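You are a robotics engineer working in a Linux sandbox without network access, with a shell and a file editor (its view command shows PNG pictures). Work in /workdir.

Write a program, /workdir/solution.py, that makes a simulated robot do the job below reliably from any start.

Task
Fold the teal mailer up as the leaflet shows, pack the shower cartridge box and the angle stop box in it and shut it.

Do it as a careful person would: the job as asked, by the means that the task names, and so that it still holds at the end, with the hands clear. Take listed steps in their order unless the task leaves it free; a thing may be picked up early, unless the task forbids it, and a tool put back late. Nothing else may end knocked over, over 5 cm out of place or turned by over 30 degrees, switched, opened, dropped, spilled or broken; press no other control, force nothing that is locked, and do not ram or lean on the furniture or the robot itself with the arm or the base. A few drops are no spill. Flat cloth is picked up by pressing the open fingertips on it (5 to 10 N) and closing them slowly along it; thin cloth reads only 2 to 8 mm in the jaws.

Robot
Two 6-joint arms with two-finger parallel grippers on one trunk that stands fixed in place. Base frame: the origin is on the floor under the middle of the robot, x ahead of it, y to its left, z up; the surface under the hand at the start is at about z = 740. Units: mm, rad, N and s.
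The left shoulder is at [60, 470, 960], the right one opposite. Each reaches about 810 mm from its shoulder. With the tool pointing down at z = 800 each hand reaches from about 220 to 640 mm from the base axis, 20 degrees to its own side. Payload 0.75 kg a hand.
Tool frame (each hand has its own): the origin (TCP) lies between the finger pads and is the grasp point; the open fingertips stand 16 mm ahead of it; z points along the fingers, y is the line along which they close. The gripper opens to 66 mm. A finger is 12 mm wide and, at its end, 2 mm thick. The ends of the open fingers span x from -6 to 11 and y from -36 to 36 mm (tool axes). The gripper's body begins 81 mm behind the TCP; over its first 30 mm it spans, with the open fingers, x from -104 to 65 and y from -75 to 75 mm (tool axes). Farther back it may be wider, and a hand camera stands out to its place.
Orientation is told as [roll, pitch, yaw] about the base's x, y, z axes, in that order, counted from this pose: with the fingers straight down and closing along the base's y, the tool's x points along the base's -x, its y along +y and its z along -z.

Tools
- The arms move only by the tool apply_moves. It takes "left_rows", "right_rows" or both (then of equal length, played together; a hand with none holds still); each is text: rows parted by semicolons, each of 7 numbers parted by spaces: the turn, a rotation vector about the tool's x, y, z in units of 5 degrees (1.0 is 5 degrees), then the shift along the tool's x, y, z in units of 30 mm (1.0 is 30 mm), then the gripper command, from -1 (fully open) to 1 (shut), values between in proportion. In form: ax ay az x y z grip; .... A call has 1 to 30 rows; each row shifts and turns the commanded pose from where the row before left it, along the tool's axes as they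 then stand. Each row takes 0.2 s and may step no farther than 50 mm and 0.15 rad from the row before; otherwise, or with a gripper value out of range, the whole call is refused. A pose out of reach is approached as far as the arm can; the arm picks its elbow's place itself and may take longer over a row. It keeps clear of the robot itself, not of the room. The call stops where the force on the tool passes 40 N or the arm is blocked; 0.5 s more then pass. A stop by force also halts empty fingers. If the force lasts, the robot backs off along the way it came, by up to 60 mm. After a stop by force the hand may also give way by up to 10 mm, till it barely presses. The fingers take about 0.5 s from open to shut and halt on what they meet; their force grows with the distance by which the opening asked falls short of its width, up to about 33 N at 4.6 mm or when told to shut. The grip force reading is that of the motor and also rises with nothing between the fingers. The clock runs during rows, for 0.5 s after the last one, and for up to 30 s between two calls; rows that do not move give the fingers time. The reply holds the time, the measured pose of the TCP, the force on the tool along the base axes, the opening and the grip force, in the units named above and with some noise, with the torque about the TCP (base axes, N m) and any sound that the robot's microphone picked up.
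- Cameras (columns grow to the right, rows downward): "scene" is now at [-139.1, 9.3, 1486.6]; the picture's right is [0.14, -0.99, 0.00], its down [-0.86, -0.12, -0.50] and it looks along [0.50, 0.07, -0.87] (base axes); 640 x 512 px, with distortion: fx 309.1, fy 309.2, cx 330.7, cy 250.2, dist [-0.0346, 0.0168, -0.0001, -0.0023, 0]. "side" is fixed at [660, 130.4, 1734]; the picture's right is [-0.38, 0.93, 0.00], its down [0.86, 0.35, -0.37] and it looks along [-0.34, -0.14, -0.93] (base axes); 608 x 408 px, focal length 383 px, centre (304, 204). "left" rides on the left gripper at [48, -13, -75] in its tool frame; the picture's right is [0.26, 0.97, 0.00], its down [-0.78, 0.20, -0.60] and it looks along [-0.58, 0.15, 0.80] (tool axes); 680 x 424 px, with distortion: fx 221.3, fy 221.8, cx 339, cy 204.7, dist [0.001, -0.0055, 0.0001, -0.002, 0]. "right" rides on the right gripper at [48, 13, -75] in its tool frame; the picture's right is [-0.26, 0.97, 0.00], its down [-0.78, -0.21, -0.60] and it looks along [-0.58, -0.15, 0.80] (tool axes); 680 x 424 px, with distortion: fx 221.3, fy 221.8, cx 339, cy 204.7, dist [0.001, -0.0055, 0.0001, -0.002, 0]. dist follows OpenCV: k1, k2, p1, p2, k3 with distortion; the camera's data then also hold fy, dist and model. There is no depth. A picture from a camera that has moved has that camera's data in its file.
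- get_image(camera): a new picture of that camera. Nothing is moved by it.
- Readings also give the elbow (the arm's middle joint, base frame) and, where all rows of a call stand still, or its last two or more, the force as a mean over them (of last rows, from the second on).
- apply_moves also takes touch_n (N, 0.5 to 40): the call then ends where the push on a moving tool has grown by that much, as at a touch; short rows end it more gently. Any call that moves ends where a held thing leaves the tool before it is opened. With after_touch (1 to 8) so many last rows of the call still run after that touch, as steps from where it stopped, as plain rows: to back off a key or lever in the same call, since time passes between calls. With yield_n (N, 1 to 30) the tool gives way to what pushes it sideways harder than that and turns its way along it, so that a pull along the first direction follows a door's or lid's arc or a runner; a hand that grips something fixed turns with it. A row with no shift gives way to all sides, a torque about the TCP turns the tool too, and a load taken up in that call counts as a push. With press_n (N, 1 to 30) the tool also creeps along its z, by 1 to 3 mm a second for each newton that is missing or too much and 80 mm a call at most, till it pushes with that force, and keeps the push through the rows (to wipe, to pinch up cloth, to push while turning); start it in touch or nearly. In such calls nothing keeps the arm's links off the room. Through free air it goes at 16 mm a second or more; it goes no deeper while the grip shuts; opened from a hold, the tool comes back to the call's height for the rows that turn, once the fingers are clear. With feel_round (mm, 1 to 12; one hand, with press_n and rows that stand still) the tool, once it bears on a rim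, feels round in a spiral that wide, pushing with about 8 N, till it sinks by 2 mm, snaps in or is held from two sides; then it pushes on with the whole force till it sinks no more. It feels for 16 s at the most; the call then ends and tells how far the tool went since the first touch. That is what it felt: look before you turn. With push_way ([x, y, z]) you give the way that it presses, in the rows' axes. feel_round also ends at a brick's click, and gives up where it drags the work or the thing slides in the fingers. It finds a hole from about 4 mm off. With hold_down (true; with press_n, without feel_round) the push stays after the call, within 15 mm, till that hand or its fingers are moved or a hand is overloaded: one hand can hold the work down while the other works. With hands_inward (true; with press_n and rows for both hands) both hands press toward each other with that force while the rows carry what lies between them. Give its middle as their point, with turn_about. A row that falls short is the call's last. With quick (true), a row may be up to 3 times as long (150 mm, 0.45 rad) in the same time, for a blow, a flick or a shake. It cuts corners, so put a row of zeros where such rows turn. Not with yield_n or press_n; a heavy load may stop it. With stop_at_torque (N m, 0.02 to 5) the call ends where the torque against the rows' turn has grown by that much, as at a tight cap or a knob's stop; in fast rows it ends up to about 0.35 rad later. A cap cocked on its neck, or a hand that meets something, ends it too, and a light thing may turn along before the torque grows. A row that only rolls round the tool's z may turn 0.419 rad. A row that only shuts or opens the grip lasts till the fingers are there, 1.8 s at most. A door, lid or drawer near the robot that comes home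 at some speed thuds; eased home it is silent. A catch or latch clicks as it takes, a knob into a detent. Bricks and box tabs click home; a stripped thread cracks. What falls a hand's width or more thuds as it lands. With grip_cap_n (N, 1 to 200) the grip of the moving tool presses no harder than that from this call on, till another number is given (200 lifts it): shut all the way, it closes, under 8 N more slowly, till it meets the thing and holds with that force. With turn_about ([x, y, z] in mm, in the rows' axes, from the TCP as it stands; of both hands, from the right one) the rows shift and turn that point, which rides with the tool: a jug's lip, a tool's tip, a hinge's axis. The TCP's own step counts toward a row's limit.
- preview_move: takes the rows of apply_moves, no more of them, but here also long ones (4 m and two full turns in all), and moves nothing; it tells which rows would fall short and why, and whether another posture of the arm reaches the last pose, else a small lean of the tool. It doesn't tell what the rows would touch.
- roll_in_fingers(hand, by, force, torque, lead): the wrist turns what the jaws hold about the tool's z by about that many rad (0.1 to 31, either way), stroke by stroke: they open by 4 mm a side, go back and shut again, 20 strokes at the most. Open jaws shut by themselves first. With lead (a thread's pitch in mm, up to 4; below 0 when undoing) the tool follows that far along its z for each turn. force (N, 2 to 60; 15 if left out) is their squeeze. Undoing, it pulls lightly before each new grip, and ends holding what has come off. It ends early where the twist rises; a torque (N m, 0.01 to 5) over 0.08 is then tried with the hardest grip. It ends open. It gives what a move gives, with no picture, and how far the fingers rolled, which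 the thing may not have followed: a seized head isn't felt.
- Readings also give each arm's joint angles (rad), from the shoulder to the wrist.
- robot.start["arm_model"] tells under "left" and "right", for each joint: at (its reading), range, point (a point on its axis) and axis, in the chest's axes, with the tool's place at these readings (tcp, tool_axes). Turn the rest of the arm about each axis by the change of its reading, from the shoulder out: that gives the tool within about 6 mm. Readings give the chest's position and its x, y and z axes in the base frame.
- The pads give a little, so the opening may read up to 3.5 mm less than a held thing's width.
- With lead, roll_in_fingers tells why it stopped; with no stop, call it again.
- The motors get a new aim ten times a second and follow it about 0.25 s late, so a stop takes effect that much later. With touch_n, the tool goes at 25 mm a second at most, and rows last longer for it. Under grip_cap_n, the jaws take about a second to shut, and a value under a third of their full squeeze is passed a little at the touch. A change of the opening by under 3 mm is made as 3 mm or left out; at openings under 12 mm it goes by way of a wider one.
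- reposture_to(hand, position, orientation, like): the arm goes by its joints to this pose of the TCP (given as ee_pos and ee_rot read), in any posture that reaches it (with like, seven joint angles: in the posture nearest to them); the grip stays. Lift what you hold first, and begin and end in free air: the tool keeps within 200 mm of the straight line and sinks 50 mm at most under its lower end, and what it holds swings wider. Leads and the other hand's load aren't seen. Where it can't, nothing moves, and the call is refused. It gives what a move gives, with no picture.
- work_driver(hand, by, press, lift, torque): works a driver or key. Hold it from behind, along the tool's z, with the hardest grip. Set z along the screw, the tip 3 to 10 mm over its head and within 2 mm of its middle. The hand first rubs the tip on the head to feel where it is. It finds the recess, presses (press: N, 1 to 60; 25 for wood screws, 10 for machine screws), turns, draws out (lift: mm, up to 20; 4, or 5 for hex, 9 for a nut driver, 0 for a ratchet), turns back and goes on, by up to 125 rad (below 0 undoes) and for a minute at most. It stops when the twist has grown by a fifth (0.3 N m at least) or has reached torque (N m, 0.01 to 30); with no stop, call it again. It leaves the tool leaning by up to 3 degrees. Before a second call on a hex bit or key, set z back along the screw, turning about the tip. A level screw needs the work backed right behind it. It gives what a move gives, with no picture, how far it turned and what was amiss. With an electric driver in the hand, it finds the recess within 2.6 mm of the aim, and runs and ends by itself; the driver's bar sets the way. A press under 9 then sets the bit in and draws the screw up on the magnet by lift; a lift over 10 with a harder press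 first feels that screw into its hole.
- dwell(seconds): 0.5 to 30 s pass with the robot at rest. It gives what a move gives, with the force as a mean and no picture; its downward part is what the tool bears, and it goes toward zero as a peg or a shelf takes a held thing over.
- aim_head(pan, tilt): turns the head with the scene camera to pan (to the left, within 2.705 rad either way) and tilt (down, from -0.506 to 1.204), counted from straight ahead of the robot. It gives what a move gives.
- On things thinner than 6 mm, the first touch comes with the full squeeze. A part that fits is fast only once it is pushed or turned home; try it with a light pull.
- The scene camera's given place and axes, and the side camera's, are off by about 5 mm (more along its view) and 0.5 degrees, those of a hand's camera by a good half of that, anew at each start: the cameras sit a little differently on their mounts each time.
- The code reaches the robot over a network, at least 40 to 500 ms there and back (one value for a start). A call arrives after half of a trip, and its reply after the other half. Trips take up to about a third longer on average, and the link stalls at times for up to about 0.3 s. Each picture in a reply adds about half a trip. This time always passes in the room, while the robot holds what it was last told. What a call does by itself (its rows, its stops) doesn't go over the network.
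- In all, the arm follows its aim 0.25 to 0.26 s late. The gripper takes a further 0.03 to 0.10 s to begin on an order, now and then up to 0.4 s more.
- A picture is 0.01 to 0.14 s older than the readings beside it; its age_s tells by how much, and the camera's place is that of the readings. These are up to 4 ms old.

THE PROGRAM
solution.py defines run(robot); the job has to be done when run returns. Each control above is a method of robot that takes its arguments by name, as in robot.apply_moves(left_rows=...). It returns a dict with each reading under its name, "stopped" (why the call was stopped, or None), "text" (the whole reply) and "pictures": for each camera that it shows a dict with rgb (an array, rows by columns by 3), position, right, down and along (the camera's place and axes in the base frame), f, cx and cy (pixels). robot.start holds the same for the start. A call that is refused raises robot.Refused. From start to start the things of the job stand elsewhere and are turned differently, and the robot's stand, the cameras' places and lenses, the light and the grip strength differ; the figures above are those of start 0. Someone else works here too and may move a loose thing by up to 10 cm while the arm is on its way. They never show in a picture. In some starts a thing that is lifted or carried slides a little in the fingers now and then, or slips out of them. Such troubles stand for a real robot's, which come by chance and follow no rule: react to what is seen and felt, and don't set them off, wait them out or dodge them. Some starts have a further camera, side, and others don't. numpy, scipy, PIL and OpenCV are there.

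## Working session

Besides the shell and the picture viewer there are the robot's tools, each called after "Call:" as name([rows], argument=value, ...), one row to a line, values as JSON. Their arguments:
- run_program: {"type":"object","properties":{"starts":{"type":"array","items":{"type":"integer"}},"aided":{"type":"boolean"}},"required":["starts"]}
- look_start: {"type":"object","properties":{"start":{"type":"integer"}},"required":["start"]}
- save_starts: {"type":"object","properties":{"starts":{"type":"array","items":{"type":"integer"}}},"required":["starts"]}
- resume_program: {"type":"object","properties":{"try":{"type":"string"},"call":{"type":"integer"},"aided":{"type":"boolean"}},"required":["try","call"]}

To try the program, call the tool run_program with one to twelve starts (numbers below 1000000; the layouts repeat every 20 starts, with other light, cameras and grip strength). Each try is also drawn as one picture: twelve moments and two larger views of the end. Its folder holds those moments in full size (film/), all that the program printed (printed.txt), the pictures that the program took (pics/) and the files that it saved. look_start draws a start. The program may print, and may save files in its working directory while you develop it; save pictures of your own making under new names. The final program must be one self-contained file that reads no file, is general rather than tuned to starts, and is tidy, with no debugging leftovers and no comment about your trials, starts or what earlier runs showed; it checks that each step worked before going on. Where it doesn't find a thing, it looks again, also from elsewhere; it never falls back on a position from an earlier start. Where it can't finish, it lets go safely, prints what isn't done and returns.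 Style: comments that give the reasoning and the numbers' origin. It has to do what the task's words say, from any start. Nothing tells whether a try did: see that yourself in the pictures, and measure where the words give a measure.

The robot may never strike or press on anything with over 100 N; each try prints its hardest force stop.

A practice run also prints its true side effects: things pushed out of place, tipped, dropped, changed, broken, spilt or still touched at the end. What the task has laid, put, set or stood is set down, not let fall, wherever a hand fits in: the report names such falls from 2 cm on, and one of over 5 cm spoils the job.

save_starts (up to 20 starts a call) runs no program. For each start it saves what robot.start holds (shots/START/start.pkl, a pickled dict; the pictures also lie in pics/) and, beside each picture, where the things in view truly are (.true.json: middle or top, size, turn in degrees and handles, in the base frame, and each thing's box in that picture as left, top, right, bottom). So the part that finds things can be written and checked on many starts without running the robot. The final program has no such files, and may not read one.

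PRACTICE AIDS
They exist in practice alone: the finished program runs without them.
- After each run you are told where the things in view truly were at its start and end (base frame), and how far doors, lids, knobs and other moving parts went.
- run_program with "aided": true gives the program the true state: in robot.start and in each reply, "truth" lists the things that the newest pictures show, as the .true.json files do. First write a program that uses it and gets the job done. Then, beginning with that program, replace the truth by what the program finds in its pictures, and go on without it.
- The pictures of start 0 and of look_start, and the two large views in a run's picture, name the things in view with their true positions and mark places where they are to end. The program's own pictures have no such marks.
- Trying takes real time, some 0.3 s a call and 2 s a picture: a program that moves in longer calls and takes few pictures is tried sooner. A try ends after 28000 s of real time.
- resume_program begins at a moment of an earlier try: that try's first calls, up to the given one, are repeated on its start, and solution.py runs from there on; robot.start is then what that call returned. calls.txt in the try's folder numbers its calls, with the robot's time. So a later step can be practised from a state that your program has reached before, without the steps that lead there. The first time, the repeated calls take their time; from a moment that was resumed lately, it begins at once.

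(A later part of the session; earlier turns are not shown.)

```bash
cd /workdir && sed -n 1,420p dev/f_job.py
```

```text
# ------------------------------------------------------------------ the job
# Pairs of spots on small outer flaps, opposite each other.
FAR_SPOTS = [((-180, 0), (180, 0)), ((0, 228), (0, -76)), ((-112, -74), (112, 74)), ((112, -74), (-112, 74))]
WORK_SPOT, WORK_YAW = vec(353, 0, TABLE), -90
WAITING_SPOTS = {'left': vec(495, 335, TABLE), 'right': vec(495, -375, TABLE)}
TURNING_SPOT = vec(378, -40, TABLE)  # that circle clears the leaflet and both boxes here


def spring(angle):
    """Degrees by which a crease springs back from this bend."""
    return min(angle, 10.6 + 0.36 * angle)


def strain(angle, rest):
    """A crease's moment at this angle, in N mm for each mm of its length."""
    return 1.15 * np.clip((angle - rest) / spring(overbend(rest)), 0, 1)


def overbend(rest):
    """The bend from which a crease springs back to `rest`."""
    return 16.6 + rest / 0.64


class Job(Bot):
    def __init__(self, robot):
        super().__init__(robot)
        self.boxes = Box('shower cartridge box', (80, 36, 34), (1, -2, 0.5)), Box('angle stop box', (58, 44, 32), (0, 1, -2.1))
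        self.views, self.attempt = [], 0

    # --- looking
    def park(self, *arms):
        """Out of the head camera's way."""
        for arm in arms:
            arm.work_with(TIP)
        self.fly({arm: arm.swing_way(vec(330, -arm.side * 400, 960), slant(EY * arm.side, 80, arm.side), opening=OPEN)
                  for arm in arms})

    def view_way(self, arm, out, ahead, height, dip):
        """The way to a pose beside the working spot from which the hand's camera sees the mailer."""
        R = frame(slant(EY * arm.side, dip, 1)[:, 2], EX)
        arm.work_with(TIP)
        return arm.swing_way(WORK_SPOT + vec(ahead, -arm.side * out, height), min((R, R @ rot(EZ, 180)), key=lambda R: R[2, 0]), opening=OPEN)

    def survey(self):
        """Look the mailer over with all three cameras; if they do not make it out, again from elsewhere."""
        self.sight.loosen()
        for pose, least in (((135, -20, 150, 65), 0.6), ((200, 0, 130, 50), 0.55), ((170, 20, 210, 70), 0.45)):
            ways = {arm: self.view_way(arm, *pose) for arm in self.arms if not arm.force.any()}
            self.fly(ways)
            self.views = [self.sight.view(camera) for camera in ('scene', 'left', 'right')]
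            if self.sight.find(self.views, least):
                return
        raise Trouble('the cameras do not make out the mailer')

    def find_blank(self):
        self.park(*self.arms)
        for pan, tilt in ((0, 0.9), (0.4, 1.05), (-0.4, 1.05), (0, 1.05)):
            if self.sight.find([self.sight.view('scene')], 0.6, anywhere=True):
                return
            self.call('aim_head', pan=pan, tilt=tilt)
        raise Trouble('the flat mailer is not to be seen')

    def locate(self, box, arm):
        """Find a box with the head camera, or else with the hand's from above its side of the table."""
        self.park(arm)
        if box.find(self.sight.view('scene')):
            return
        for x, y in ((340, 320), (480, 320), (380, 150)):
            p = vec(x, -arm.side * y, TABLE + 220)
            arm.fly(arm.swing_way(p, self.upright(arm, p, EY)))
            if box.find(self.sight.view(arm.hand)):
                return
        raise Trouble(f'the {box.name} is not to be seen')

    def calibrate(self):
        """Show each hand camera the flat blank from several sides, to learn the arm's errors."""
        middle = self.sight.point(0, 45, 0)
        spot = vec(np.clip(middle[0] - 50, 310, 390), np.clip(middle[1], -70, 70), TABLE)
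        for arm in self.arms:
            s, seen = arm.side, 0
            arm.work_with(TIP)
            # out to the side, forward, height, turn of the heading, dip, roll about the fingers
            for out, ahead, height, turn, dip, roll in (
                    (90, -10, 150, 0, 85, 0), (60, 0, 80, -45, 80, -30), (60, 20, 70, 0, 55, -60),
                    (110, 0, 70, 0, 40, 0), (50, 30, 60, 20, 45, 0), (30, 10, 60, 10, 65, 50),
                    (80, 0, 70, -10, 75, 85), (60, -20, 120, 0, 70, 10)):
                R = slant(heading(s * (90 + turn)), dip, s) @ rot(EZ, s * roll)
                try:
                    arm.fly(arm.swing_way(spot + vec(ahead, -s * out, height), R))
                except OutOfReach:
                    continue
                seen += self.sight.calibrate(arm.hand)
            self.park(arm)
            if seen < 4:
                raise Trouble(f'the {arm.hand} camera does not make out the blank')

    def touch_down(self, spots, push, opening=0):
        """Set the fingertips on the card; spots gives each arm its place and tool axes."""
        for arm, (_, R) in spots.items():
            arm.work_with(TIP + 6 * EX if opening else TIP - EY * np.sign(R[2, 1]) * 2)
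        self.fly({arm: arm.swing_way(p + 70 * EZ, R, opening=opening) for arm, (p, R) in spots.items()})
        self.fly({arm: [dict(p=p + 7 * EZ)] for arm, (p, _) in spots.items()}, within=2)
        self.play({arm: [dict(p=p, force=-2 * EZ, step=4), dict(force=-push * EZ, n=2)] for arm, (p, _) in spots.items()})

    def lift_off(self, *arms, by=60):
        self.fly({arm: [dict(n=2), dict(p=arm.p + 8 * EZ, step=4), dict(p=arm.p + by * EZ)] for arm in arms})

    def drag(self, spots, shift, turn, push=5):
        """Shift and turn the mailer about its hub under the fingertips, which grip it better than the table does."""
        sight = self.sight
        hub = sight.point(*HUB)

        def carried(p, t):
            return hub + shift * t + rot(EZ, turn * t) @ (p - hub)

        self.touch_down(spots, push)
        # The card creeps behind the fingers by about an eighth of the way, more if they hurry.
        steps = np.linspace(0, 1.12 + 2 / max(abs(turn), np.linalg.norm(shift), 6), 3 + int(max(np.linalg.norm(shift) / 4, abs(turn) / 1.5)))
        self.play({arm: [dict(p=carried(p, t), force=push * (0.6 * unit(carried(p, t + 0.01) - carried(p, t)) - EZ))
                         for t in steps[1:]] for arm, (p, _) in spots.items()})
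        self.say('drag %s %.0f' % (shift, turn), *spots)
        self.lift_off(*spots)
        sight.expect_place(carried(sight.centre(), 1), sight.yaw() + turn, 12, 6)

    def placed(self, slack):
        off = np.r_[(self.sight.centre() - WORK_SPOT)[:2], wrap(WORK_YAW - self.sight.yaw())]
        return (np.abs(off) < vec(5, 12, 4) * (1 + slack)).all()

    def drag_blank(self):
        """One stroke that brings the flat blank nearer to the working pose."""
        sight = self.sight
        hub, left = sight.point(*HUB), wrap(WORK_YAW - sight.yaw())
        shift = (WORK_SPOT + rot(EZ, WORK_YAW) @ HUB if abs(left) <= 50 else TURNING_SPOT) - hub
        # One finger only shifts the blank; it takes two, far apart, to turn it.
        if np.linalg.norm(shift) > 50 or abs(left) < 4:
            turn, spots = 0, {self.left if hub[1] + shift[1] / 2 > 0 else self.right: hub + CARD * EZ}
        else:
            turn = np.clip(left, -50, 50)
            pairs = [[sight.point(*spot, CARD) for spot in pair[::way]] for pair in FAR_SPOTS for way in (1, -1)]
            pair = max(pairs, key=lambda p: unit(p[0] - p[1]) @ heading(90 - 0.56 * turn))
            # Set down a little behind, the fingers creep over the middles of their flaps.
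            spots = {arm: p - np.cross(EZ, p - hub) * np.radians(turn) / 16 for arm, p in zip(self.arms, pair)}
        # The hands lean away from the robot's deck at near spots, from the leaflet at far ones.
        self.drag({arm: (p, slant(heading(arm.side * (90 + (380 - p[0]) / 9)), 60, arm.side)) for arm, p in spots.items()}, shift, turn)

    def pin(self, arm, x, y, way, dip, push, flip=1):
        self.touch_down({arm: (self.sight.point(x, y, CARD), slant(way, dip, arm.side * flip))}, push)

    def abreast(self, arm, dip):
        """Tool axes for reaching in from the arm's own side, the fingers side by side, the bulky part on top."""
        X, Y, _ = self.sight.axes()
        R = frame(slant(-arm.side * X, dip, 1)[:, 2], Y)
        return min((R, R @ rot(EZ, 180)), key=lambda R: R[2, 0])

    def hold_flap(self, arm):
        """Hold the blank down by the flat outer wall on the arm's own side, between the ears."""
        if not arm.force.any():
            self.touch_down({arm: (self.sight.point(arm.side * 114, -15, CARD), self.abreast(arm, 41))}, 16, 30)

    def pinch(self, arm, crease, out, length, start, end, up=None, squeeze=(7, 10), press=11):
        """Fold a flap up with one hand: one fingertip pins the card, the other pad takes the flap's edge.

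        crease: a point on it; out: the level way from there to the flap; start, end: the flap's angles.
        """
        back = 6
        pin, axis = crease - out * back + CARD * EZ, np.cross(out, EZ)
        # Of the two ways round, take the one that leaves the wrist's roll nearer to its middle.
        up = up or min((1, -1), key=lambda up: abs(arm.kin.posture(pin, slant(-out, 90, up))[5]))
        along = max(length * sind(start) - 0.3, 0)

        def grasp(angle):
            x, z = back + length * cosd(angle) + 1.5 * sind(angle), length * sind(angle) - 1.5 * cosd(angle) - 1.2
            tilt = np.degrees(np.arctan2(z, x) - np.arcsin(along / np.hypot(x, z)))
            return rot(axis, tilt) @ slant(-out, 90, up), np.sqrt(x * x + z * z - along ** 2) - 0.1 * along

        def pose(R, width):
            return dict(p=pin - R[:, 1] * up * (width - span) / 2, R=R)

        R, span = grasp(start)
        arm.work_with(TIP + EY * up * span / 2)
        wide = min(span + 8, OPEN)
        over = pose(R, wide)['p']
        arm.fly(arm.swing_way(over + (25 + along) * EZ, R, opening=wide))
        arm.fly([dict(p=over + 5 * EZ)], within=1.2)
        arm.follow([dict(p=over, force=-2 * EZ, step=3), dict(force=-press * EZ, n=2)])
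        self.S['w'] = span
        arm.follow([dict(p=pin, opening=span - 11, n=5)], grip_cap_n=squeeze[0])
        o = f'pinch w{arm.gap():.1f}/{span:.1f} F{arm.felt()[2]:.0f} |'
        for i, angle in enumerate(np.linspace(start, end, 2 + int((end - start) / 11))[1:]):
            R, width = grasp(angle)
            self.S['w'] = width
            arm.follow([dict(pose(R, width), opening=width - 12, n=2)], grip_cap_n=squeeze[i > 0])
            o += f' {angle:.0f}:{self.tr()} w{arm.gap() - width:.0f}'
            if arm.gap() < width - 9:
                break
        self.S['w'] = 0
        # Take the weight off first: a finger that opens while it presses digs into the card.
        wide = min(arm.gap() + 12, OPEN)
        clear = pose(R, wide)['p'] + 5 * EZ
        arm.follow([dict(force=0 * EZ, opening=arm.gap(), n=2), dict(p=arm.p + 5 * EZ, n=2), dict(p=clear, opening=wide, n=2)])
        arm.fly([dict(p=arm.p + 55 * EZ)])
        self.say(o)

    def sweep(self, arm, holder, way):
        """Play a way with forces, the holder bracing against their level part."""
        down, ways = holder.force[2] * EZ, {arm: [dict(point, n=1, step=50) for point in way]}
        if down.any():
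            ways[holder] = [dict(force=down - 0.4 * point['force'] * vec(1, 1, 0)) for point in way]
        if not self.play(ways) and down.any():
            holder.go(force=down, n=2)

    def hold_front(self, arm, x, lean=18):
        """Grip the upright front wall by its faces; returns the grip's place and axes."""
        sight = self.sight
        p = sight.posed('front', vec(x, -80, CARD / 2), {})[0]
        Q = sight.posed('front', EZ, {'front': max(sight.angle('front'), 80)})[1]
        down = rot(Q[:, 2], lean * arm.side) @ Q[:, 1]
        R = min((frame(down, Q[:, 2] * s) for s in (1, -1)), key=lambda R: abs(arm.kin.posture(p, R)[5]))
        arm.work_with(TIP)
        arm.fly(arm.swing_way(p - 55 * down, R, opening=30))
        arm.fly([dict(p=p)], within=2)
        arm.follow([dict(opening=0, n=4)], grip_cap_n=200)
        return p, R

    def start_back(self, arm, holder, top=60):
        """The back wall has no free edge, so it is pinned flat and the floor is swung up from it."""
        sight, side = self.sight, arm.side
        X, Y, _ = sight.axes()
        self.pin(holder, -side * 60, 72, rot(EZ, -20 * side) @ X * side, 47, 10)
        p, R = self.hold_front(arm, side * 52)
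        crease = sight.point(0, 51.5, CARD / 2)

        def swung(angle):
            Q = rot(X, -angle)
            return dict(p=crease + Q @ (p - crease), R=rot(X, -0.8 * angle) @ R,
                        force=Q @ EZ * strain(angle, 0) * 180 / 103)

        arm.follow([swung(angle) for angle in np.linspace(0, top, 13)[1:]])
        self.say('swung', arm, holder)
        rest = top - spring(top)
        arm.follow([dict(swung(angle), force=0 * EZ) for angle in np.linspace(top, rest, 6)[1:]])
        holder.fly([dict(n=2), dict(p=holder.p + 8 * EZ, step=4), dict(p=holder.p + 110 * EZ - side * 110 * X)])
        arm.fly([dict(swung(angle), force=0 * EZ) for angle in np.linspace(rest, 0, 6)[1:]])
        # Left alone now, the blank may tip over onto its lid.
        self.hold_flap(holder)
        arm.fly([dict(opening=30, n=3), dict(p=p - 60 * R[:, 2])])
        sight.expect('back', rest, 5)
        self.say('back started')

    def push_back(self, arm, holder, top, hold=30):
        """Take the lid between the open fingers, from the side, and carry it over until the back wall is at `top`."""
        sight, side = self.sight, arm.side
        X, Y, _ = sight.axes()
        rest = sight.angle('back')
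        self.hold_flap(holder)
        along = slant(rot(EZ, -5 * side) @ X * -side, 16, side)[:, 2]

        def touch(angle, bent, clear=0):
            # The finger slides toward the crease as it goes, so that its friction holds the floor down.
            reach = np.interp(angle, (25, 135), (176, 140))
            p, Q = sight.posed('lid', vec(side * 68, reach, -clear), {'back': angle, 'lid': sight.angle('lid') + 9 * bent})
            roll = np.interp(angle, (25, 135), (35, 86))  # as far as the wrist's range allows
            return dict(p=p, R=frame(along, side * rot(X, roll) @ EZ), force=Q[:, 2] * 2 * bent)

        arm.work_with(TIP - EY * side * OPEN / 2)
        first = touch(rest, 0, 18)
        arm.fly(arm.swing_way(first['p'] + side * 80 * X + 60 * EZ, first['R'], opening=OPEN))
        arm.fly([dict(p=first['p'] + side * 75 * X), dict(p=first['p'])])
        for part in np.array_split(np.linspace(rest, top, 27), 3):
            self.sweep(arm, holder, [touch(angle, strain(angle, rest) / 1.15) for angle in part])
            self.say('push %.0f' % part[-1], arm, holder)
        for _ in range(hold // 30):
            self.call('dwell', seconds=30)
            self.say('held', arm)
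        rest = top - spring(top)
        self.sweep(arm, holder, [touch(angle, strain(angle, rest) / 1.15) for angle in np.linspace(top, rest - 12, 14)])
        self.say('back', arm, holder)
        self.fly({arm: [dict(p=arm.p + side * 90 * X)],
                  holder: [dict(n=2), dict(p=holder.p + 8 * EZ, step=4), dict(p=holder.p + 70 * EZ - side * 100 * X)]})
        sight.expect('back', rest, 5)
        self.say('back')

    def push_front(self, arm, holder, top, hold=30):
        sight, side = self.sight, arm.side
        X, Y, _ = sight.axes()
        rest = sight.angle('front')
        self.pin(holder, -side * 50, 20, side * X, 45, 11)

        def touch(angle):
            edge, Q = sight.posed('front', vec(side * 35, -102, 0), {'front': angle})
            slope = max(angle, 84)
            steep = np.interp(angle, (30, 60), (0.8, 0.3))
            return dict(p=edge - 9 * (EZ * sind(slope) - Y * cosd(slope)),
                        force=(Q[:, 2] + steep * Q[:, 1]) * strain(angle, rest) * 180 / 45)

        R = frame(-EZ, Y * side)
        R = min((R, R @ rot(EZ, 180)), key=lambda R: -R[:, 0] @ X * side)
        arm.work_with(TIP - EY * 20 * np.sign(R[:, 1] @ Y))
        first = touch(rest)['p'] - 8 * Y
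        arm.fly(arm.swing_way(first + 60 * EZ, R, opening=40))
        arm.fly([dict(p=first)], within=2)
        for part in np.array_split(np.linspace(rest, top, 24), 3):
            self.sweep(arm, holder, [touch(angle) for angle in part])
            self.say('push %.0f' % part[-1], arm, holder)
        for _ in range(hold // 30):
            self.call('dwell', seconds=30)
            self.say('held', arm)
        rest = top - spring(top)
        self.sweep(arm, holder, [dict(touch(angle), force=0 * EZ) for angle in np.linspace(top, rest - 10, 9)])
        self.lift_off(arm, holder, by=70)
        sight.expect('front', rest, 5)
        self.say('front')

    def unpin(self, holder):
        back = -holder.R[:, 2]
        return [dict(n=2), dict(p=holder.p + 8 * back, step=4), dict(p=holder.p + 110 * back)]

    def push_ears(self, arm, holder, top=150, hold=20):
        """Fold one side's ears in with the open fingers side by side; in the end they wedge both ears at once."""
        sight, side = self.sight, arm.side
        X, Y, _ = sight.axes()
        self.hold_flap(holder)
        R = self.abreast(arm, 36)
        arm.work_with(TIP)

        def touch(wall, angle):
            way, ear = (1 if wall == 'back' else -1), wall + ' ear' + END[side]
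            # Sliding down the ear, the finger's friction holds the floor on the table.
            # Pushed any higher, the ear would pull its wall past upright and jam on the floor.
            height, reach = np.interp(angle, (0, top), (20, 14)), np.interp(angle, (40, 110), (127, 124))
            lean = np.interp(angle, (0, 20, 110, top), (0, 7, 7, 0))
            p, Q = sight.posed(ear, vec(side * reach, way * (51.5 + height), 0), {ear: angle, wall: min(sight.angle(wall) + lean, 88)})
            x, y, z = sight.axes() @ (p - Q[:, 2] * np.interp(angle, (90, 150), (0, 2.5)) - sight.centre())
            opening = min(2 * way * y, OPEN)
            return dict(p=sight.point(x, y - way * opening / 2, z), opening=opening,
                        force=Q[:, 2] * np.interp(angle, (0, 20, 90, 120), (0, 1.5, 1.5, 0)) - side * X * np.interp(angle, (90, 120), (0, 1.5)))

        for wall, last in (('back', 125), ('front', top)):
            first = touch(wall, -16)
            clear = first['p'] + side * 45 * X
            arm.fly(arm.swing_way(clear + 50 * EZ, R, opening=OPEN) if wall == 'back' else [dict(p=arm.p + side * 45 * X, opening=OPEN)])
            arm.fly([dict(p=clear), dict(p=first['p'])], within=3)
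            for part in np.array_split(np.linspace(-10, last, 27), 3):
                self.sweep(arm, holder, [touch(wall, angle) for angle in part])
                self.say('ear %.0f' % part[-1], arm, holder)
            if wall == 'front':
                self.call('dwell', seconds=hold)
                self.say('held', arm)
            self.sweep(arm, holder, [dict(touch(wall, angle), force=0 * EZ) for angle in np.linspace(last, 45, 10)])
            self.say('ear', arm)
        self.fly({arm: [dict(p=arm.p + side * 30 * X + 20 * EZ), dict(p=arm.p + side * 60 * X + 80 * EZ)], holder: self.unpin(holder)})
        for wall in ('front', 'back'):
            sight.expect(wall + ' ear' + END[side], 90, 8)

    def side_edge(self, side, angles, y=0):
        """The side flap's free edge at these angles of its three creases."""
        return self.sight.posed('inner' + END[side], vec(side * 199.5, y, 0),
                                {name + END[side]: angle for name, angle in zip(('outer', 'rim', 'inner'), angles)})

    def raise_side(self, arm, holder):
        """Run the lower of the open fingers under the side flap and lift it upright."""
        sight, side = self.sight, arm.side
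        X = sight.axes()[0] * side
        rests = vec(*(sight.angle(name + END[side]) for name in ('outer', 'rim', 'inner')))
        dip = 30

        def touch(outer, bent, depth=20):
            angles = vec(outer, *(rests[1:] + 8 * bent))
            edge, Q = self.side_edge(side, angles, -10)
            slope = max(angles.sum(), dip - 6)
            p = edge - depth * (X * cosd(slope) + EZ * sind(slope))
            return dict(p=np.r_[p[:2], max(p[2], TABLE + 3.5)], force=Q[:, 2] * 1.3 * bent)

        arm.work_with(TIP - EY * side * OPEN / 2)
        first = touch(rests[0], 0)['p']
        first[2] = max(first[2] - 8, TABLE + 2.5)
        arm.fly(arm.swing_way(first + 35 * X + 50 * EZ, slant(-X, dip, side), opening=OPEN))
        arm.fly([dict(p=first + 35 * X + 4 * EZ)], within=1.5)
        arm.follow([dict(p=first + 30 * X), dict(p=first, step=4)])
        self.say('under', arm)
        for part in np.array_split(np.linspace(rests[0], 97, 24), 3):
            self.sweep(arm, holder, [touch(angle, strain(angle, rests[0]) / 1.15) for angle in part])
            self.say('side %.0f' % part[-1], arm, holder)
        self.call('dwell', seconds=10)
        self.sweep(arm, holder, [touch(angle, 0) for angle in np.linspace(90, 35, 10)])
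        arm.fly([dict(p=arm.p + 45 * X), dict(p=arm.p + 55 * X + 70 * EZ)])
        sight.expect('outer' + END[side], 50, 6)
        self.say('side')

    def roll_side(self, arm, holder):
        """One finger rolls the inner wall over; the other then closes on the outer wall from outside."""
        sight, side = self.sight, arm.side
        X = sight.axes()[0] * side
        rests = vec(*(sight.angle(name + END[side]) for name in ('outer', 'rim', 'inner')))

        def touch(angles, clear=0, depth=None):
            total = sum(angles)
            dip, depth = np.interp(total, (70, 130, 180, 235), (78, 70, 70, 95)), depth or np.interp(total, (110, 160, 220), (16, 20, 18))
            edge, Q = self.side_edge(side, angles, -23)
            slope = max(total, dip + 17)
            tip = edge - depth * (X * cosd(slope) + EZ * sind(slope)) + clear * X
            R = slant(-X, dip, -side)
            outward = side * R[:, 1]
            thick = np.interp(total, (150, 210), (2, 0))
            opening = min((95 - (tip - sight.centre()) @ X) / sind(dip), OPEN) if total > 175 else OPEN
            return dict(p=tip + outward * (opening / 2 + thick), R=R, opening=opening,
                        force=Q[:, 2] * np.interp(total, (rests.sum(), 120, 180, 230), (0, 2, 2.5, 0)))

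        arm.work_with(TIP)
        first = touch(rests, 14)
        arm.fly(arm.swing_way(first['p'] + 50 * EZ, first['R'], opening=OPEN))
        arm.fly([dict(p=first['p'])], within=2)
        stages = [rests, (90, rests[1] + 10, rests[2] + 10), (90, 90, max(rests[2] + 12, 25)), (90, 97, 50)]
        for a, b in zip(stages, stages[1:]):
            self.sweep(arm, holder, [touch(angles) for angles in np.linspace(a, b, 13)[1:]])
            self.say('roll %s' % np.array(b), arm, holder)
            if b is stages[2] and sight.angle('outer' + END[-side]) > 60:
                # The hands would meet from here on, and the flap is now pushed downward anyway.
                holder.fly(self.unpin(holder))
```

```bash
cd /workdir && sed -n 420,830p dev/f_job.py
```

```text
                holder.fly(self.unpin(holder))
                self.park(holder)
        self.sweep(arm, holder, [touch(stages[-1], depth=depth) for depth in (15, 12, 9, 6, 4)])
        self.say('low', arm)
        shut = sight.point(side * 90, -23, 11)
        for cap in (20, 30):
            arm.follow([dict(p=shut - X * 3, opening=0, force=0 * EZ, n=4)], grip_cap_n=cap)
            self.say('shut', arm)
            if arm.gap() < 11:
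                break
        arm.follow([dict(p=shut, R=slant(-X, 91, -side), n=3)], grip_cap_n=7)
        self.say('level', arm)
        for down in (2, 4, 6, 7):
            arm.follow([dict(p=shut - down * EZ, force=-min(3 * down, 10) * EZ, n=3)])
            self.say('seat', arm)
        arm.follow([dict(n=3)], grip_cap_n=4)
        self.say('soft', arm)
        arm.follow([dict(force=0 * EZ, n=2), dict(opening=16, n=3)])
        self.say('open', arm)
        arm.follow([dict(opening=50, n=3)])
        self.say('open', arm)
        self.lift_off(arm, by=90)
        if holder.force.any():
            holder.fly(self.unpin(holder))
        for name in ('outer', 'rim', 'inner'):
            sight.expect(name + END[side], 90, 3)
        for wall in ('front', 'back'):
            sight.expect(wall, 89, 2)

    def hold_ears(self, arm):
        """Press the two ears of the arm's own side down, which draws the front and back walls upright."""
        sight, side = self.sight, arm.side
        X, Y, _ = sight.axes()
        R = self.abreast(arm, 25)
        arm.work_with(vec(19.5, 0, -20))  # the fingers' underside, 36 mm from their tips

        def corners(upright):
            a, b = (sight.posed(wall + ' ear' + END[side], vec(side * 113, way * 98.5, CARD / 2), {wall: 92} if upright else {})[0]
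                    for wall, way in (('back', 1), ('front', -1)))
            return np.r_[(a + b) / 2, (a - b) @ Y]

        start, end = corners(False), corners(True)
        # There the fingers' middles lie 19 mm farther apart than their pads. They close by 4 mm more
        # than the ears' corners come together, for what they slip.
        wide = min(start[3] - 19, OPEN)
        start[3], end[3] = wide, wide - (start[3] - end[3]) - 4
        arm.fly(arm.swing_way(start[:3] + 50 * EZ, R, opening=wide))
        arm.fly([dict(p=start[:3] + 6 * EZ)], within=1.5)
        arm.follow([dict(p=start[:3], force=-11 * EZ, n=4)])
        self.say('on ears', arm)
        for state in np.linspace(start, end, 5)[1:]:
            arm.follow([dict(p=state[:3], opening=state[3], n=2)])
            self.say('ears held', arm)

    # --- the two boxes
    def upright(self, arm, p, closing, lean=0):
        """Tool axes for fingers that point down and close along `closing`, the wrist leaning forward by `lean`."""
        def awkward(R):
            roll = abs(arm.kin.posture(p, R)[5])
            return roll + 20 * (roll > 2.9) + R[0, 0] * lean / 3  # the bulky part goes to the side with room

        R = frame(rot(EY, lean) @ -EZ, closing)
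        return min((R, R @ rot(EZ, 180)), key=awkward)

    def pick(self, box, arm):
        """Take a box across its width and bring it, low over the table, to its waiting spot."""
        sight, wide, aimed = self.sight, min(box.size[1] + 20, OPEN), None
        arm.work_with(TIP)
        for _ in range(6):
            walled = sight.fast and (np.abs(sight.axes() @ (box.p - sight.centre()))[:2] < (150, 110)).all()
            # The hand leans away from the robot's deck, the leaflet or the open lid.
            lean = -18 if walled else np.interp(box.p[0], (240, 320, 500, 580), (18, 0, 0, -18))
            R = self.upright(arm, box.p, box.R[:, 1], lean)
            p = box.p + R[:, 2] * (box.size[2] / 2 - 13 - abs(R[2, 1]) * wide / 3)
            if aimed and np.linalg.norm(p - aimed[0]) < 5 and abs(R[:, 0] @ aimed[1][:, 1]) < 0.1 and R[:, 1] @ aimed[1][:, 1] > 0:
                break
            aimed = p, R
            arm.fly(arm.swing_way(p - R[:, 2] * 100, R, opening=wide) if np.linalg.norm(logm(R.T @ arm.R)) > 0.5 or np.linalg.norm(arm.p - p) > 110
                    else [dict(R=R, opening=wide)])
            arm.fly([dict(p=p - R[:, 2] * 45)], within=1.5)
            if not box.find(sight.view(arm.hand)):
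                raise Trouble(f'the {box.name} is not where it was')
            self.say_box('seen', box)  # DEV
        else:
            raise Trouble(f'the {box.name} is not made out clearly')
        arm.fly([dict(p=p - R[:, 2] * 25, R=R), dict(p=p, step=9)])
        self.S['w'] = box.size[1]  # DEV
        arm.follow([dict(opening=0, n=12)], grip_cap_n=9)
        self.say('gripped', arm)
        arm.load = box
        # The pads have lined the box up with themselves and drawn it to their middle.
        tcp, R = arm.true_pose()
        box.R = frame(box.R[:, 2] - R[:, 1] * (R[:, 1] @ box.R[:, 2]), R[:, 1])
        box.p = box.p + R[:, 1] * (R[:, 1] @ (tcp - box.p))
        self.note_grip(arm)
        lift = 70 if walled else 18
        self.carry(arm, [dict(p=arm.p + lift * EZ, step=8)])
        spot = WAITING_SPOTS[arm.hand] + (box.size[2] / 2 + 18) * EZ
        self.carry(arm, [dict(p=np.r_[spot[:2], arm.p[2]], R=frame(-EZ, R[:, 1]), step=14), dict(p=spot, step=14)])

    def note_grip(self, arm):
        """From now on the arm steers the box's middle."""
        tcp, R = arm.true_pose()
        arm.work_with((arm.load.p - tcp) @ R)
        arm.load.in_hand = R.T @ arm.load.R

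    def carry(self, arm, way, within=None):
        self.check_grip(arm)
        arm.fly(way, within)
        self.check_grip(arm)
        self.say('carried', arm)

    def check_grip(self, arm):
        if abs(arm.gap() - arm.load.size[1]) > 6:
            raise Trouble(f'the {arm.load.name} is not in the fingers')

    def look_in_hand(self, arm):
        """See whether the box has slid in the fingers."""
        box, (tcp, R) = arm.load, arm.true_pose()
        box.p, box.R = tcp + R @ arm.tip, R @ box.in_hand
        if box.find_held(self.sight.view(arm.hand), tcp, R):
            self.note_grip(arm)
        self.say_box('in hand', box)  # DEV

    def landing(self, arm, spot):
        """Where the held box's middle must go to touch down and then settle flat on this spot."""
        box = arm.load
        R = arm.R @ box.in_hand
        corners = box.corners(np.zeros(3), R)
        foot = corners[corners[:, 2].argmin()]
        axis = np.cross(R[:, 2], EZ) + 1e-9
        settled = rot(axis, np.degrees(np.arcsin(min(np.linalg.norm(axis), 1)))) @ foot
        return spot + settled * vec(1, 1, 0) - foot

    def set_down(self, arm, spot):
        box = arm.load
        self.look_in_hand(arm)
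        p = self.landing(arm, spot)
        self.carry(arm, [dict(p=p + 9 * EZ, step=6)], within=1.5)
        self.carry(arm, [dict(p=p + 0.5 * EZ, step=2)])
        arm.load = None
        self.S['w'] = 0  # DEV
        arm.work_with(TIP)
        arm.follow([dict(opening=box.size[1] + 8, n=4)])
        self.say('let go', arm)
        back = -arm.R[:, 2]
        arm.fly([dict(p=arm.p + 25 * back, step=5), dict(p=arm.p + 25 * back + 70 * EZ)])

    def put_aside(self, box, arm):
        self.pick(box, arm)
        self.carry(arm, arm.swing_way(arm.p, self.upright(arm, arm.p, EY)))
        self.set_down(arm, WAITING_SPOTS[arm.hand])

    def make_room(self, box, arm):
        """Hands reach in low from the sides, so each box waits on a spot that they do not pass."""
        self.locate(box, arm)
        self.repeat(f'putting the {box.name} aside', lambda slack: np.linalg.norm((box.p - WAITING_SPOTS[arm.hand])[:2]) < 35 + 15 * slack,
                    lambda: self.put_aside(box, arm), 4, look=lambda: self.locate(box, arm))

    def put_in(self, box, arm, x, closing):
        """Set a box down inside, x from the middle, the fingers closing along that axis of the mailer."""
        sight, side = self.sight, arm.side
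        self.locate(box, arm)
        self.pick(box, arm)
        X, Y, _ = sight.axes()
        # The hand leans away from the upright lid and turns its bulky part away from it.
        R = frame(rot(X, 18) @ -EZ, sight.axes()[closing])
        R = max((R, R @ rot(EZ, 180)), key=lambda R: R[:, 0] @ (Y + side * X))
        self.carry(arm, arm.swing_way(arm.p, frame(-EZ, R[:, 1])))
        self.carry(arm, [dict(p=sight.point(side * 185, -10, box.size[2] / 2 + 26), R=R, step=14)], within=2)
        self.look_in_hand(arm)
        spot = sight.point(x, 2, CARD)
        p = self.landing(arm, spot)
        # In one go over the wall, which is 54 mm high, and down again.
        self.carry(arm, [dict(p=np.r_[arm.p[:2], p[2] + 61], step=14), dict(p=p + 61 * EZ, step=14), dict(n=2), dict(p=p + 18 * EZ, step=10)])
        self.set_down(arm, spot)
        arm.fly([dict(p=sight.point(side * 190, -10, 130))])

    def packed(self, box):
        # The space that leaves room for the wings, the tuck flap and the lid.
        return box.lies_within(self.views, self.sight.centre() + block((-78, 78), (-44, 48), (CARD, 46)) @ self.sight.axes())

    # --- the lid
    def steady(self, arm, x, push):
        """Hold the box down by the rim on the arm's own side."""
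        sight, side = self.sight, arm.side
        self.touch_down({arm: (sight.point(side * x, -5, 54), self.abreast(arm, 41))}, push, 56)
        self.say('steady', arm)

    def twist(self, arm, panel, point, inward, top, hold):
        """Grip a flap by its faces and turn it about its crease with the wrist.

        point, inward: where the fingertips go and the way they point, on the flat blank.
        """
        sight = self.sight
        p, Q = sight.posed(panel, point, {panel: top / 2})
        held = min((frame(inward, way) for way in (EZ, -EZ)), key=lambda R: abs(arm.kin.posture(p, Q @ R)[5]))

        def pose(angle, back=0):
            p, Q = sight.posed(panel, point - back * held[:, 2], {panel: angle})
            return dict(p=p, R=Q @ held)

        start, rest = sight.angle(panel), top - spring(top)
        arm.work_with(TIP)
        arm.fly(arm.swing_way(**pose(start, 70), opening=36))
        arm.fly([pose(start)], within=1.5)
        arm.follow([dict(opening=0, n=4)], grip_cap_n=200)
        self.say('gripped', arm)
        for part in np.array_split(np.linspace(start, top, 27), 3):
            arm.follow([pose(angle) for angle in part])
            self.say('twist %.0f' % part[-1], arm)
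        self.call('dwell', seconds=hold)
        arm.follow([pose(angle) for angle in np.linspace(top, rest, 12)])
        self.say('back', arm)
        arm.fly([dict(opening=20, n=3), pose(rest, 70)])
        sight.expect(panel, rest, 5)
        self.say('free')

    def fold_wing(self, arm):
        side = arm.side
        self.twist(arm, 'wing' + END[side], vec(side * 113, 170, CARD / 2), vec(-side * sind(20), -cosd(20), 0), 159 + 3 * self.attempt, 30)

    def start_tuck(self, arm):
        side = arm.side
        self.twist(arm, 'tuck', vec(side * 62, 229, CARD / 2), vec(-side * cosd(10), -sind(10), 0), 98, 15)

    def push_lid(self, arm, top, push, hold):
        """Push the lid down to `top` with the shut fingertips and hold it there."""
        sight, side = self.sight, arm.side
        R, rest = self.abreast(arm, 75), sight.angle('lid')

        def touch(angle, clear=0):
            # While the lid is steep, its top edge meets the fingers' flank, 7 mm out from their tips.
            p, Q = sight.posed('lid', vec(side * 24, 186, -clear - np.interp(angle, (0, 20, 80), (7, 3, 1.2))), {'lid': angle})
            return dict(p=p, force=Q[:, 2] * push * np.clip((angle - rest) / 15, 0, 1))

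        arm.work_with(TIP)
        first = touch(rest, 10)['p']
        # The way behind the upright lid leads over the tuck flap's top.
        above = np.r_[first[:2], first[2] + np.interp(rest, (0, 45), (85, 50))]
        arm.fly([dict(p=np.r_[arm.p[:2], max(arm.p[2], above[2])])])
        arm.fly(arm.swing_way(above, R, opening=0))
        arm.fly([dict(p=first)], within=2)
        for part in np.array_split(np.linspace(rest, top, 30), 4):
            arm.follow([touch(angle) for angle in part])
            self.say('lid %.0f' % part[-1], arm)
        arm.insist(1.5, 8)
        self.say('insisted', arm)
        self.call('dwell', seconds=hold)
        arm.follow([dict(touch(angle), force=0 * EZ) for angle in np.linspace(top, 30 if top < 90 else 80, 12)])
        arm.fly([dict(p=arm.p + 70 * EZ)])
        self.say('off')

    def steer_tuck(self, arm, bend=121):
        """Take the corner of lid and tuck flap between the fingertips and lead the flap in behind the front wall."""
        sight, side = self.sight, arm.side
        X, Y, _ = sight.axes()
        upright, rests = self.abreast(arm, 75), (sight.angle('lid'), sight.angle('tuck'))

        def straddle(lid, tuck, clear=0):
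            angles = {'lid': lid, 'tuck': tuck}
            a, A = sight.posed('lid', vec(side * 24, 162, 0), angles)
            b, B = sight.posed('tuck', vec(side * 24, 229, 0), angles)
            R = rot(X, np.degrees(np.arctan2((a - b) @ EZ, (a - b) @ Y))) @ upright
            return dict(p=(a + b) / 2 - (1.2 + clear) * R[:, 2], R=R, opening=min(np.linalg.norm(a - b), OPEN),
                        force=A[:, 2] * 2 * (lid > rests[0]) + B[:, 2] * 4 * strain(tuck, rests[1]))

        arm.work_with(TIP)
        first = straddle(*rests, 10)
        arm.fly(arm.swing_way(first['p'] + 40 * EZ, first['R'], opening=first['opening']))
        arm.fly([dict(p=first['p'])], within=2)
        stages = [rests, (52, rests[1] + 5), (52, 80), (52, 100), (54, bend), (61, bend), (66, bend), (72, bend - 2)]
        for a, b in zip(stages, stages[1:]):
            arm.follow([straddle(*angles) for angles in np.linspace(a, b, 6)[1:]], grip_cap_n=200)
            self.say('steer %s' % np.array(b), arm)
            if not arm.insist(1.5, 6):
                self.say('insisted', arm)
        arm.follow([dict(straddle(72, 95, 6), force=0 * EZ, n=3)])
        arm.fly([dict(p=arm.p - 60 * arm.R[:, 2])])
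        self.say('off')

    # --- the steps, each tried until the pictures show it done
    def let_go(self):
        """Take all force off, put down what is held, and back both hands out the way they point."""
        for arm in self.arms:
            try:
                if arm.load and abs(arm.gap() - arm.load.size[1]) < 6:
                    self.carry(arm, [dict(p=np.r_[arm.p[:2], TABLE + 90]), dict(p=WAITING_SPOTS[arm.hand] + 90 * EZ), dict(p=WAITING_SPOTS[arm.hand] + 45 * EZ)])
                    self.set_down(arm, WAITING_SPOTS[arm.hand])
            except Trouble as trouble:
                print(trouble)
            arm.load = None
            arm.work_with(TIP)
            arm.from_here()
            arm.follow([dict(force=0 * EZ, opening=arm.gap(), n=2), dict(opening=min(arm.gap() + 12, OPEN), n=3)])
            if arm.p[2] < TABLE + 145:
                clear = arm.p - 45 * arm.R[:, 2]
                arm.follow([dict(p=clear, step=10), dict(p=np.r_[clear[:2], max(clear[2], TABLE + 150)])])

    def repeat(self, what, done, step, tries, look=None):
        """done(slack) tells whether the step is done; after the last try a little less will do."""
        for self.attempt in range(tries):
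            if done(0):
                return
            try:
                step()
            except Trouble as trouble:
                print(f'{what}: {trouble}')
                self.let_go()
            (look or self.survey)()
            self.note(what)  # DEV
        if not done(1):
            raise Trouble(what + ' did not work')

    def bent(self, least, *panels):
        return lambda slack: all(self.sight.angle(panel) >= least - 4 * slack for panel in panels)

    def pinch_front(self):
        sight = self.sight
        start = max(sight.angle('front'), 0)
        self.pinch(self.right, sight.point(74, -51.5, 0), -sight.axes()[1], 50.5, start, 40 if start < 4 else 60, up=1)
        sight.expect('front', 5 if start < 4 else 22, 10)

    def pinch_side(self, arm):
        sight, side = self.sight, arm.side
        self.pinch(arm, sight.point(side * 148, -22, 0), sight.axes()[0] * side, 51.8, 0, 36, up=-side)
        for name, angle in (('outer', 2), ('rim', 2), ('inner', 8)):
            sight.expect(name + END[side], angle, 2 + angle / 3)

    def fold_side(self, arm, holder):
        sight, side = self.sight, arm.side
        names = [name + END[side] for name in ('outer', 'rim', 'inner')]

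        def pin():
            self.pin(holder, -side * 45, -22, sight.axes()[0] * side, 72, 15, -1)

        def stand():
            self.make_room(self.boxes[side > 0], arm)
            pin()
            self.raise_side(arm, holder)
            holder.fly(self.unpin(holder))

        def roll():
            if sight.angle('outer' + END[-side]) > 60:
                pin()
            else:
                self.hold_ears(holder)
            self.roll_side(arm, holder)

        self.repeat('lifting the edge of the%s side' % END[side], lambda slack: self.side_edge(side, map(sight.angle, names))[0][2] > TABLE + 4 - 2 * slack,
                    lambda: self.pinch_side(arm), 5)
        self.repeat('raising the%s outer wall' % END[side], self.bent(38, names[0]), stand, 3)
        self.repeat('rolling the%s inner wall in' % END[side], self.bent(78, *names), roll, 3)
        sight.settle({name + END[side]: 89.5 for name in ('outer', 'rim', 'inner', 'front ear', 'back ear')})

    def fold_box(self):
        left, right = self.arms
        self.find_blank()
        self.calibrate()
        for box, arm in zip(self.boxes, self.arms):
            self.make_room(box, arm)
        self.survey()
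        self.repeat('placing the blank', self.placed, self.drag_blank, 12)
        self.repeat('lifting the front wall', self.bent(17, 'front'), self.pinch_front, 6)
        self.repeat('raising the front wall', self.bent(70, 'front'), lambda: self.push_front(right, left, 133), 3)
        self.repeat('lifting the back wall', self.bent(14, 'back'), lambda: self.start_back(right, left), 3)
        self.repeat('raising the back wall', self.bent(70, 'back'), lambda: self.push_back(right, left, 133), 3)
        for arm, holder in ((right, left), (left, right)):
            ears = [wall + ' ear' + END[arm.side] for wall in ('front', 'back')]
            self.repeat('folding the%s ears in' % END[arm.side], self.bent(72, *ears), lambda: self.push_ears(arm, holder), 3)
        for arm, holder in ((right, left), (left, right)):
            self.fold_side(arm, holder)
        self.sight.settle({'front': 89.5, 'back': 89.5})

    def pack(self):
        for box, arm, x, closing in zip(self.boxes, self.arms, (-29, 46), (1, 0)):
            self.repeat(f'packing the {box.name}', lambda slack: self.packed(box), lambda: self.put_in(box, arm, x, closing), 5)

    def shut_box(self):
        left, right = self.arms
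        sight = self.sight

        def held(holder, x, push, step):
            self.steady(holder, x, push)
            step()
            holder.fly(self.unpin(holder))

        def tuck_in():
            self.steer_tuck(left)
            sight.expect('lid', 70, 10)
            sight.expect('tuck', 95, 15)

        def push_lid(top, push, rest):
            self.push_lid(left, top, push, 30)
            sight.expect('lid', rest, 5)

        for arm, holder in ((right, left), (left, right)):
            self.repeat('folding the%s wing' % END[arm.side], self.bent(86.5, 'wing' + END[arm.side]),
                        lambda: held(holder, 84, 14, lambda: self.fold_wing(arm)), 3)
        self.repeat('folding the tuck flap', self.bent(40, 'tuck'), lambda: held(right, 90, 14, lambda: self.start_tuck(left)), 3)
        self.repeat('creasing the lid', self.bent(38, 'lid'), lambda: held(right, 90, 18, lambda: push_lid(82, 3, 48)), 3)
        self.repeat('leading the tuck flap in', self.bent(64, 'lid', 'tuck'), lambda: held(right, 90, 18, tuck_in), 3)
        self.repeat('pressing the lid shut', self.bent(87, 'lid'), lambda: held(right, 90, 18, lambda: push_lid(91, 5, 90)), 3)
```

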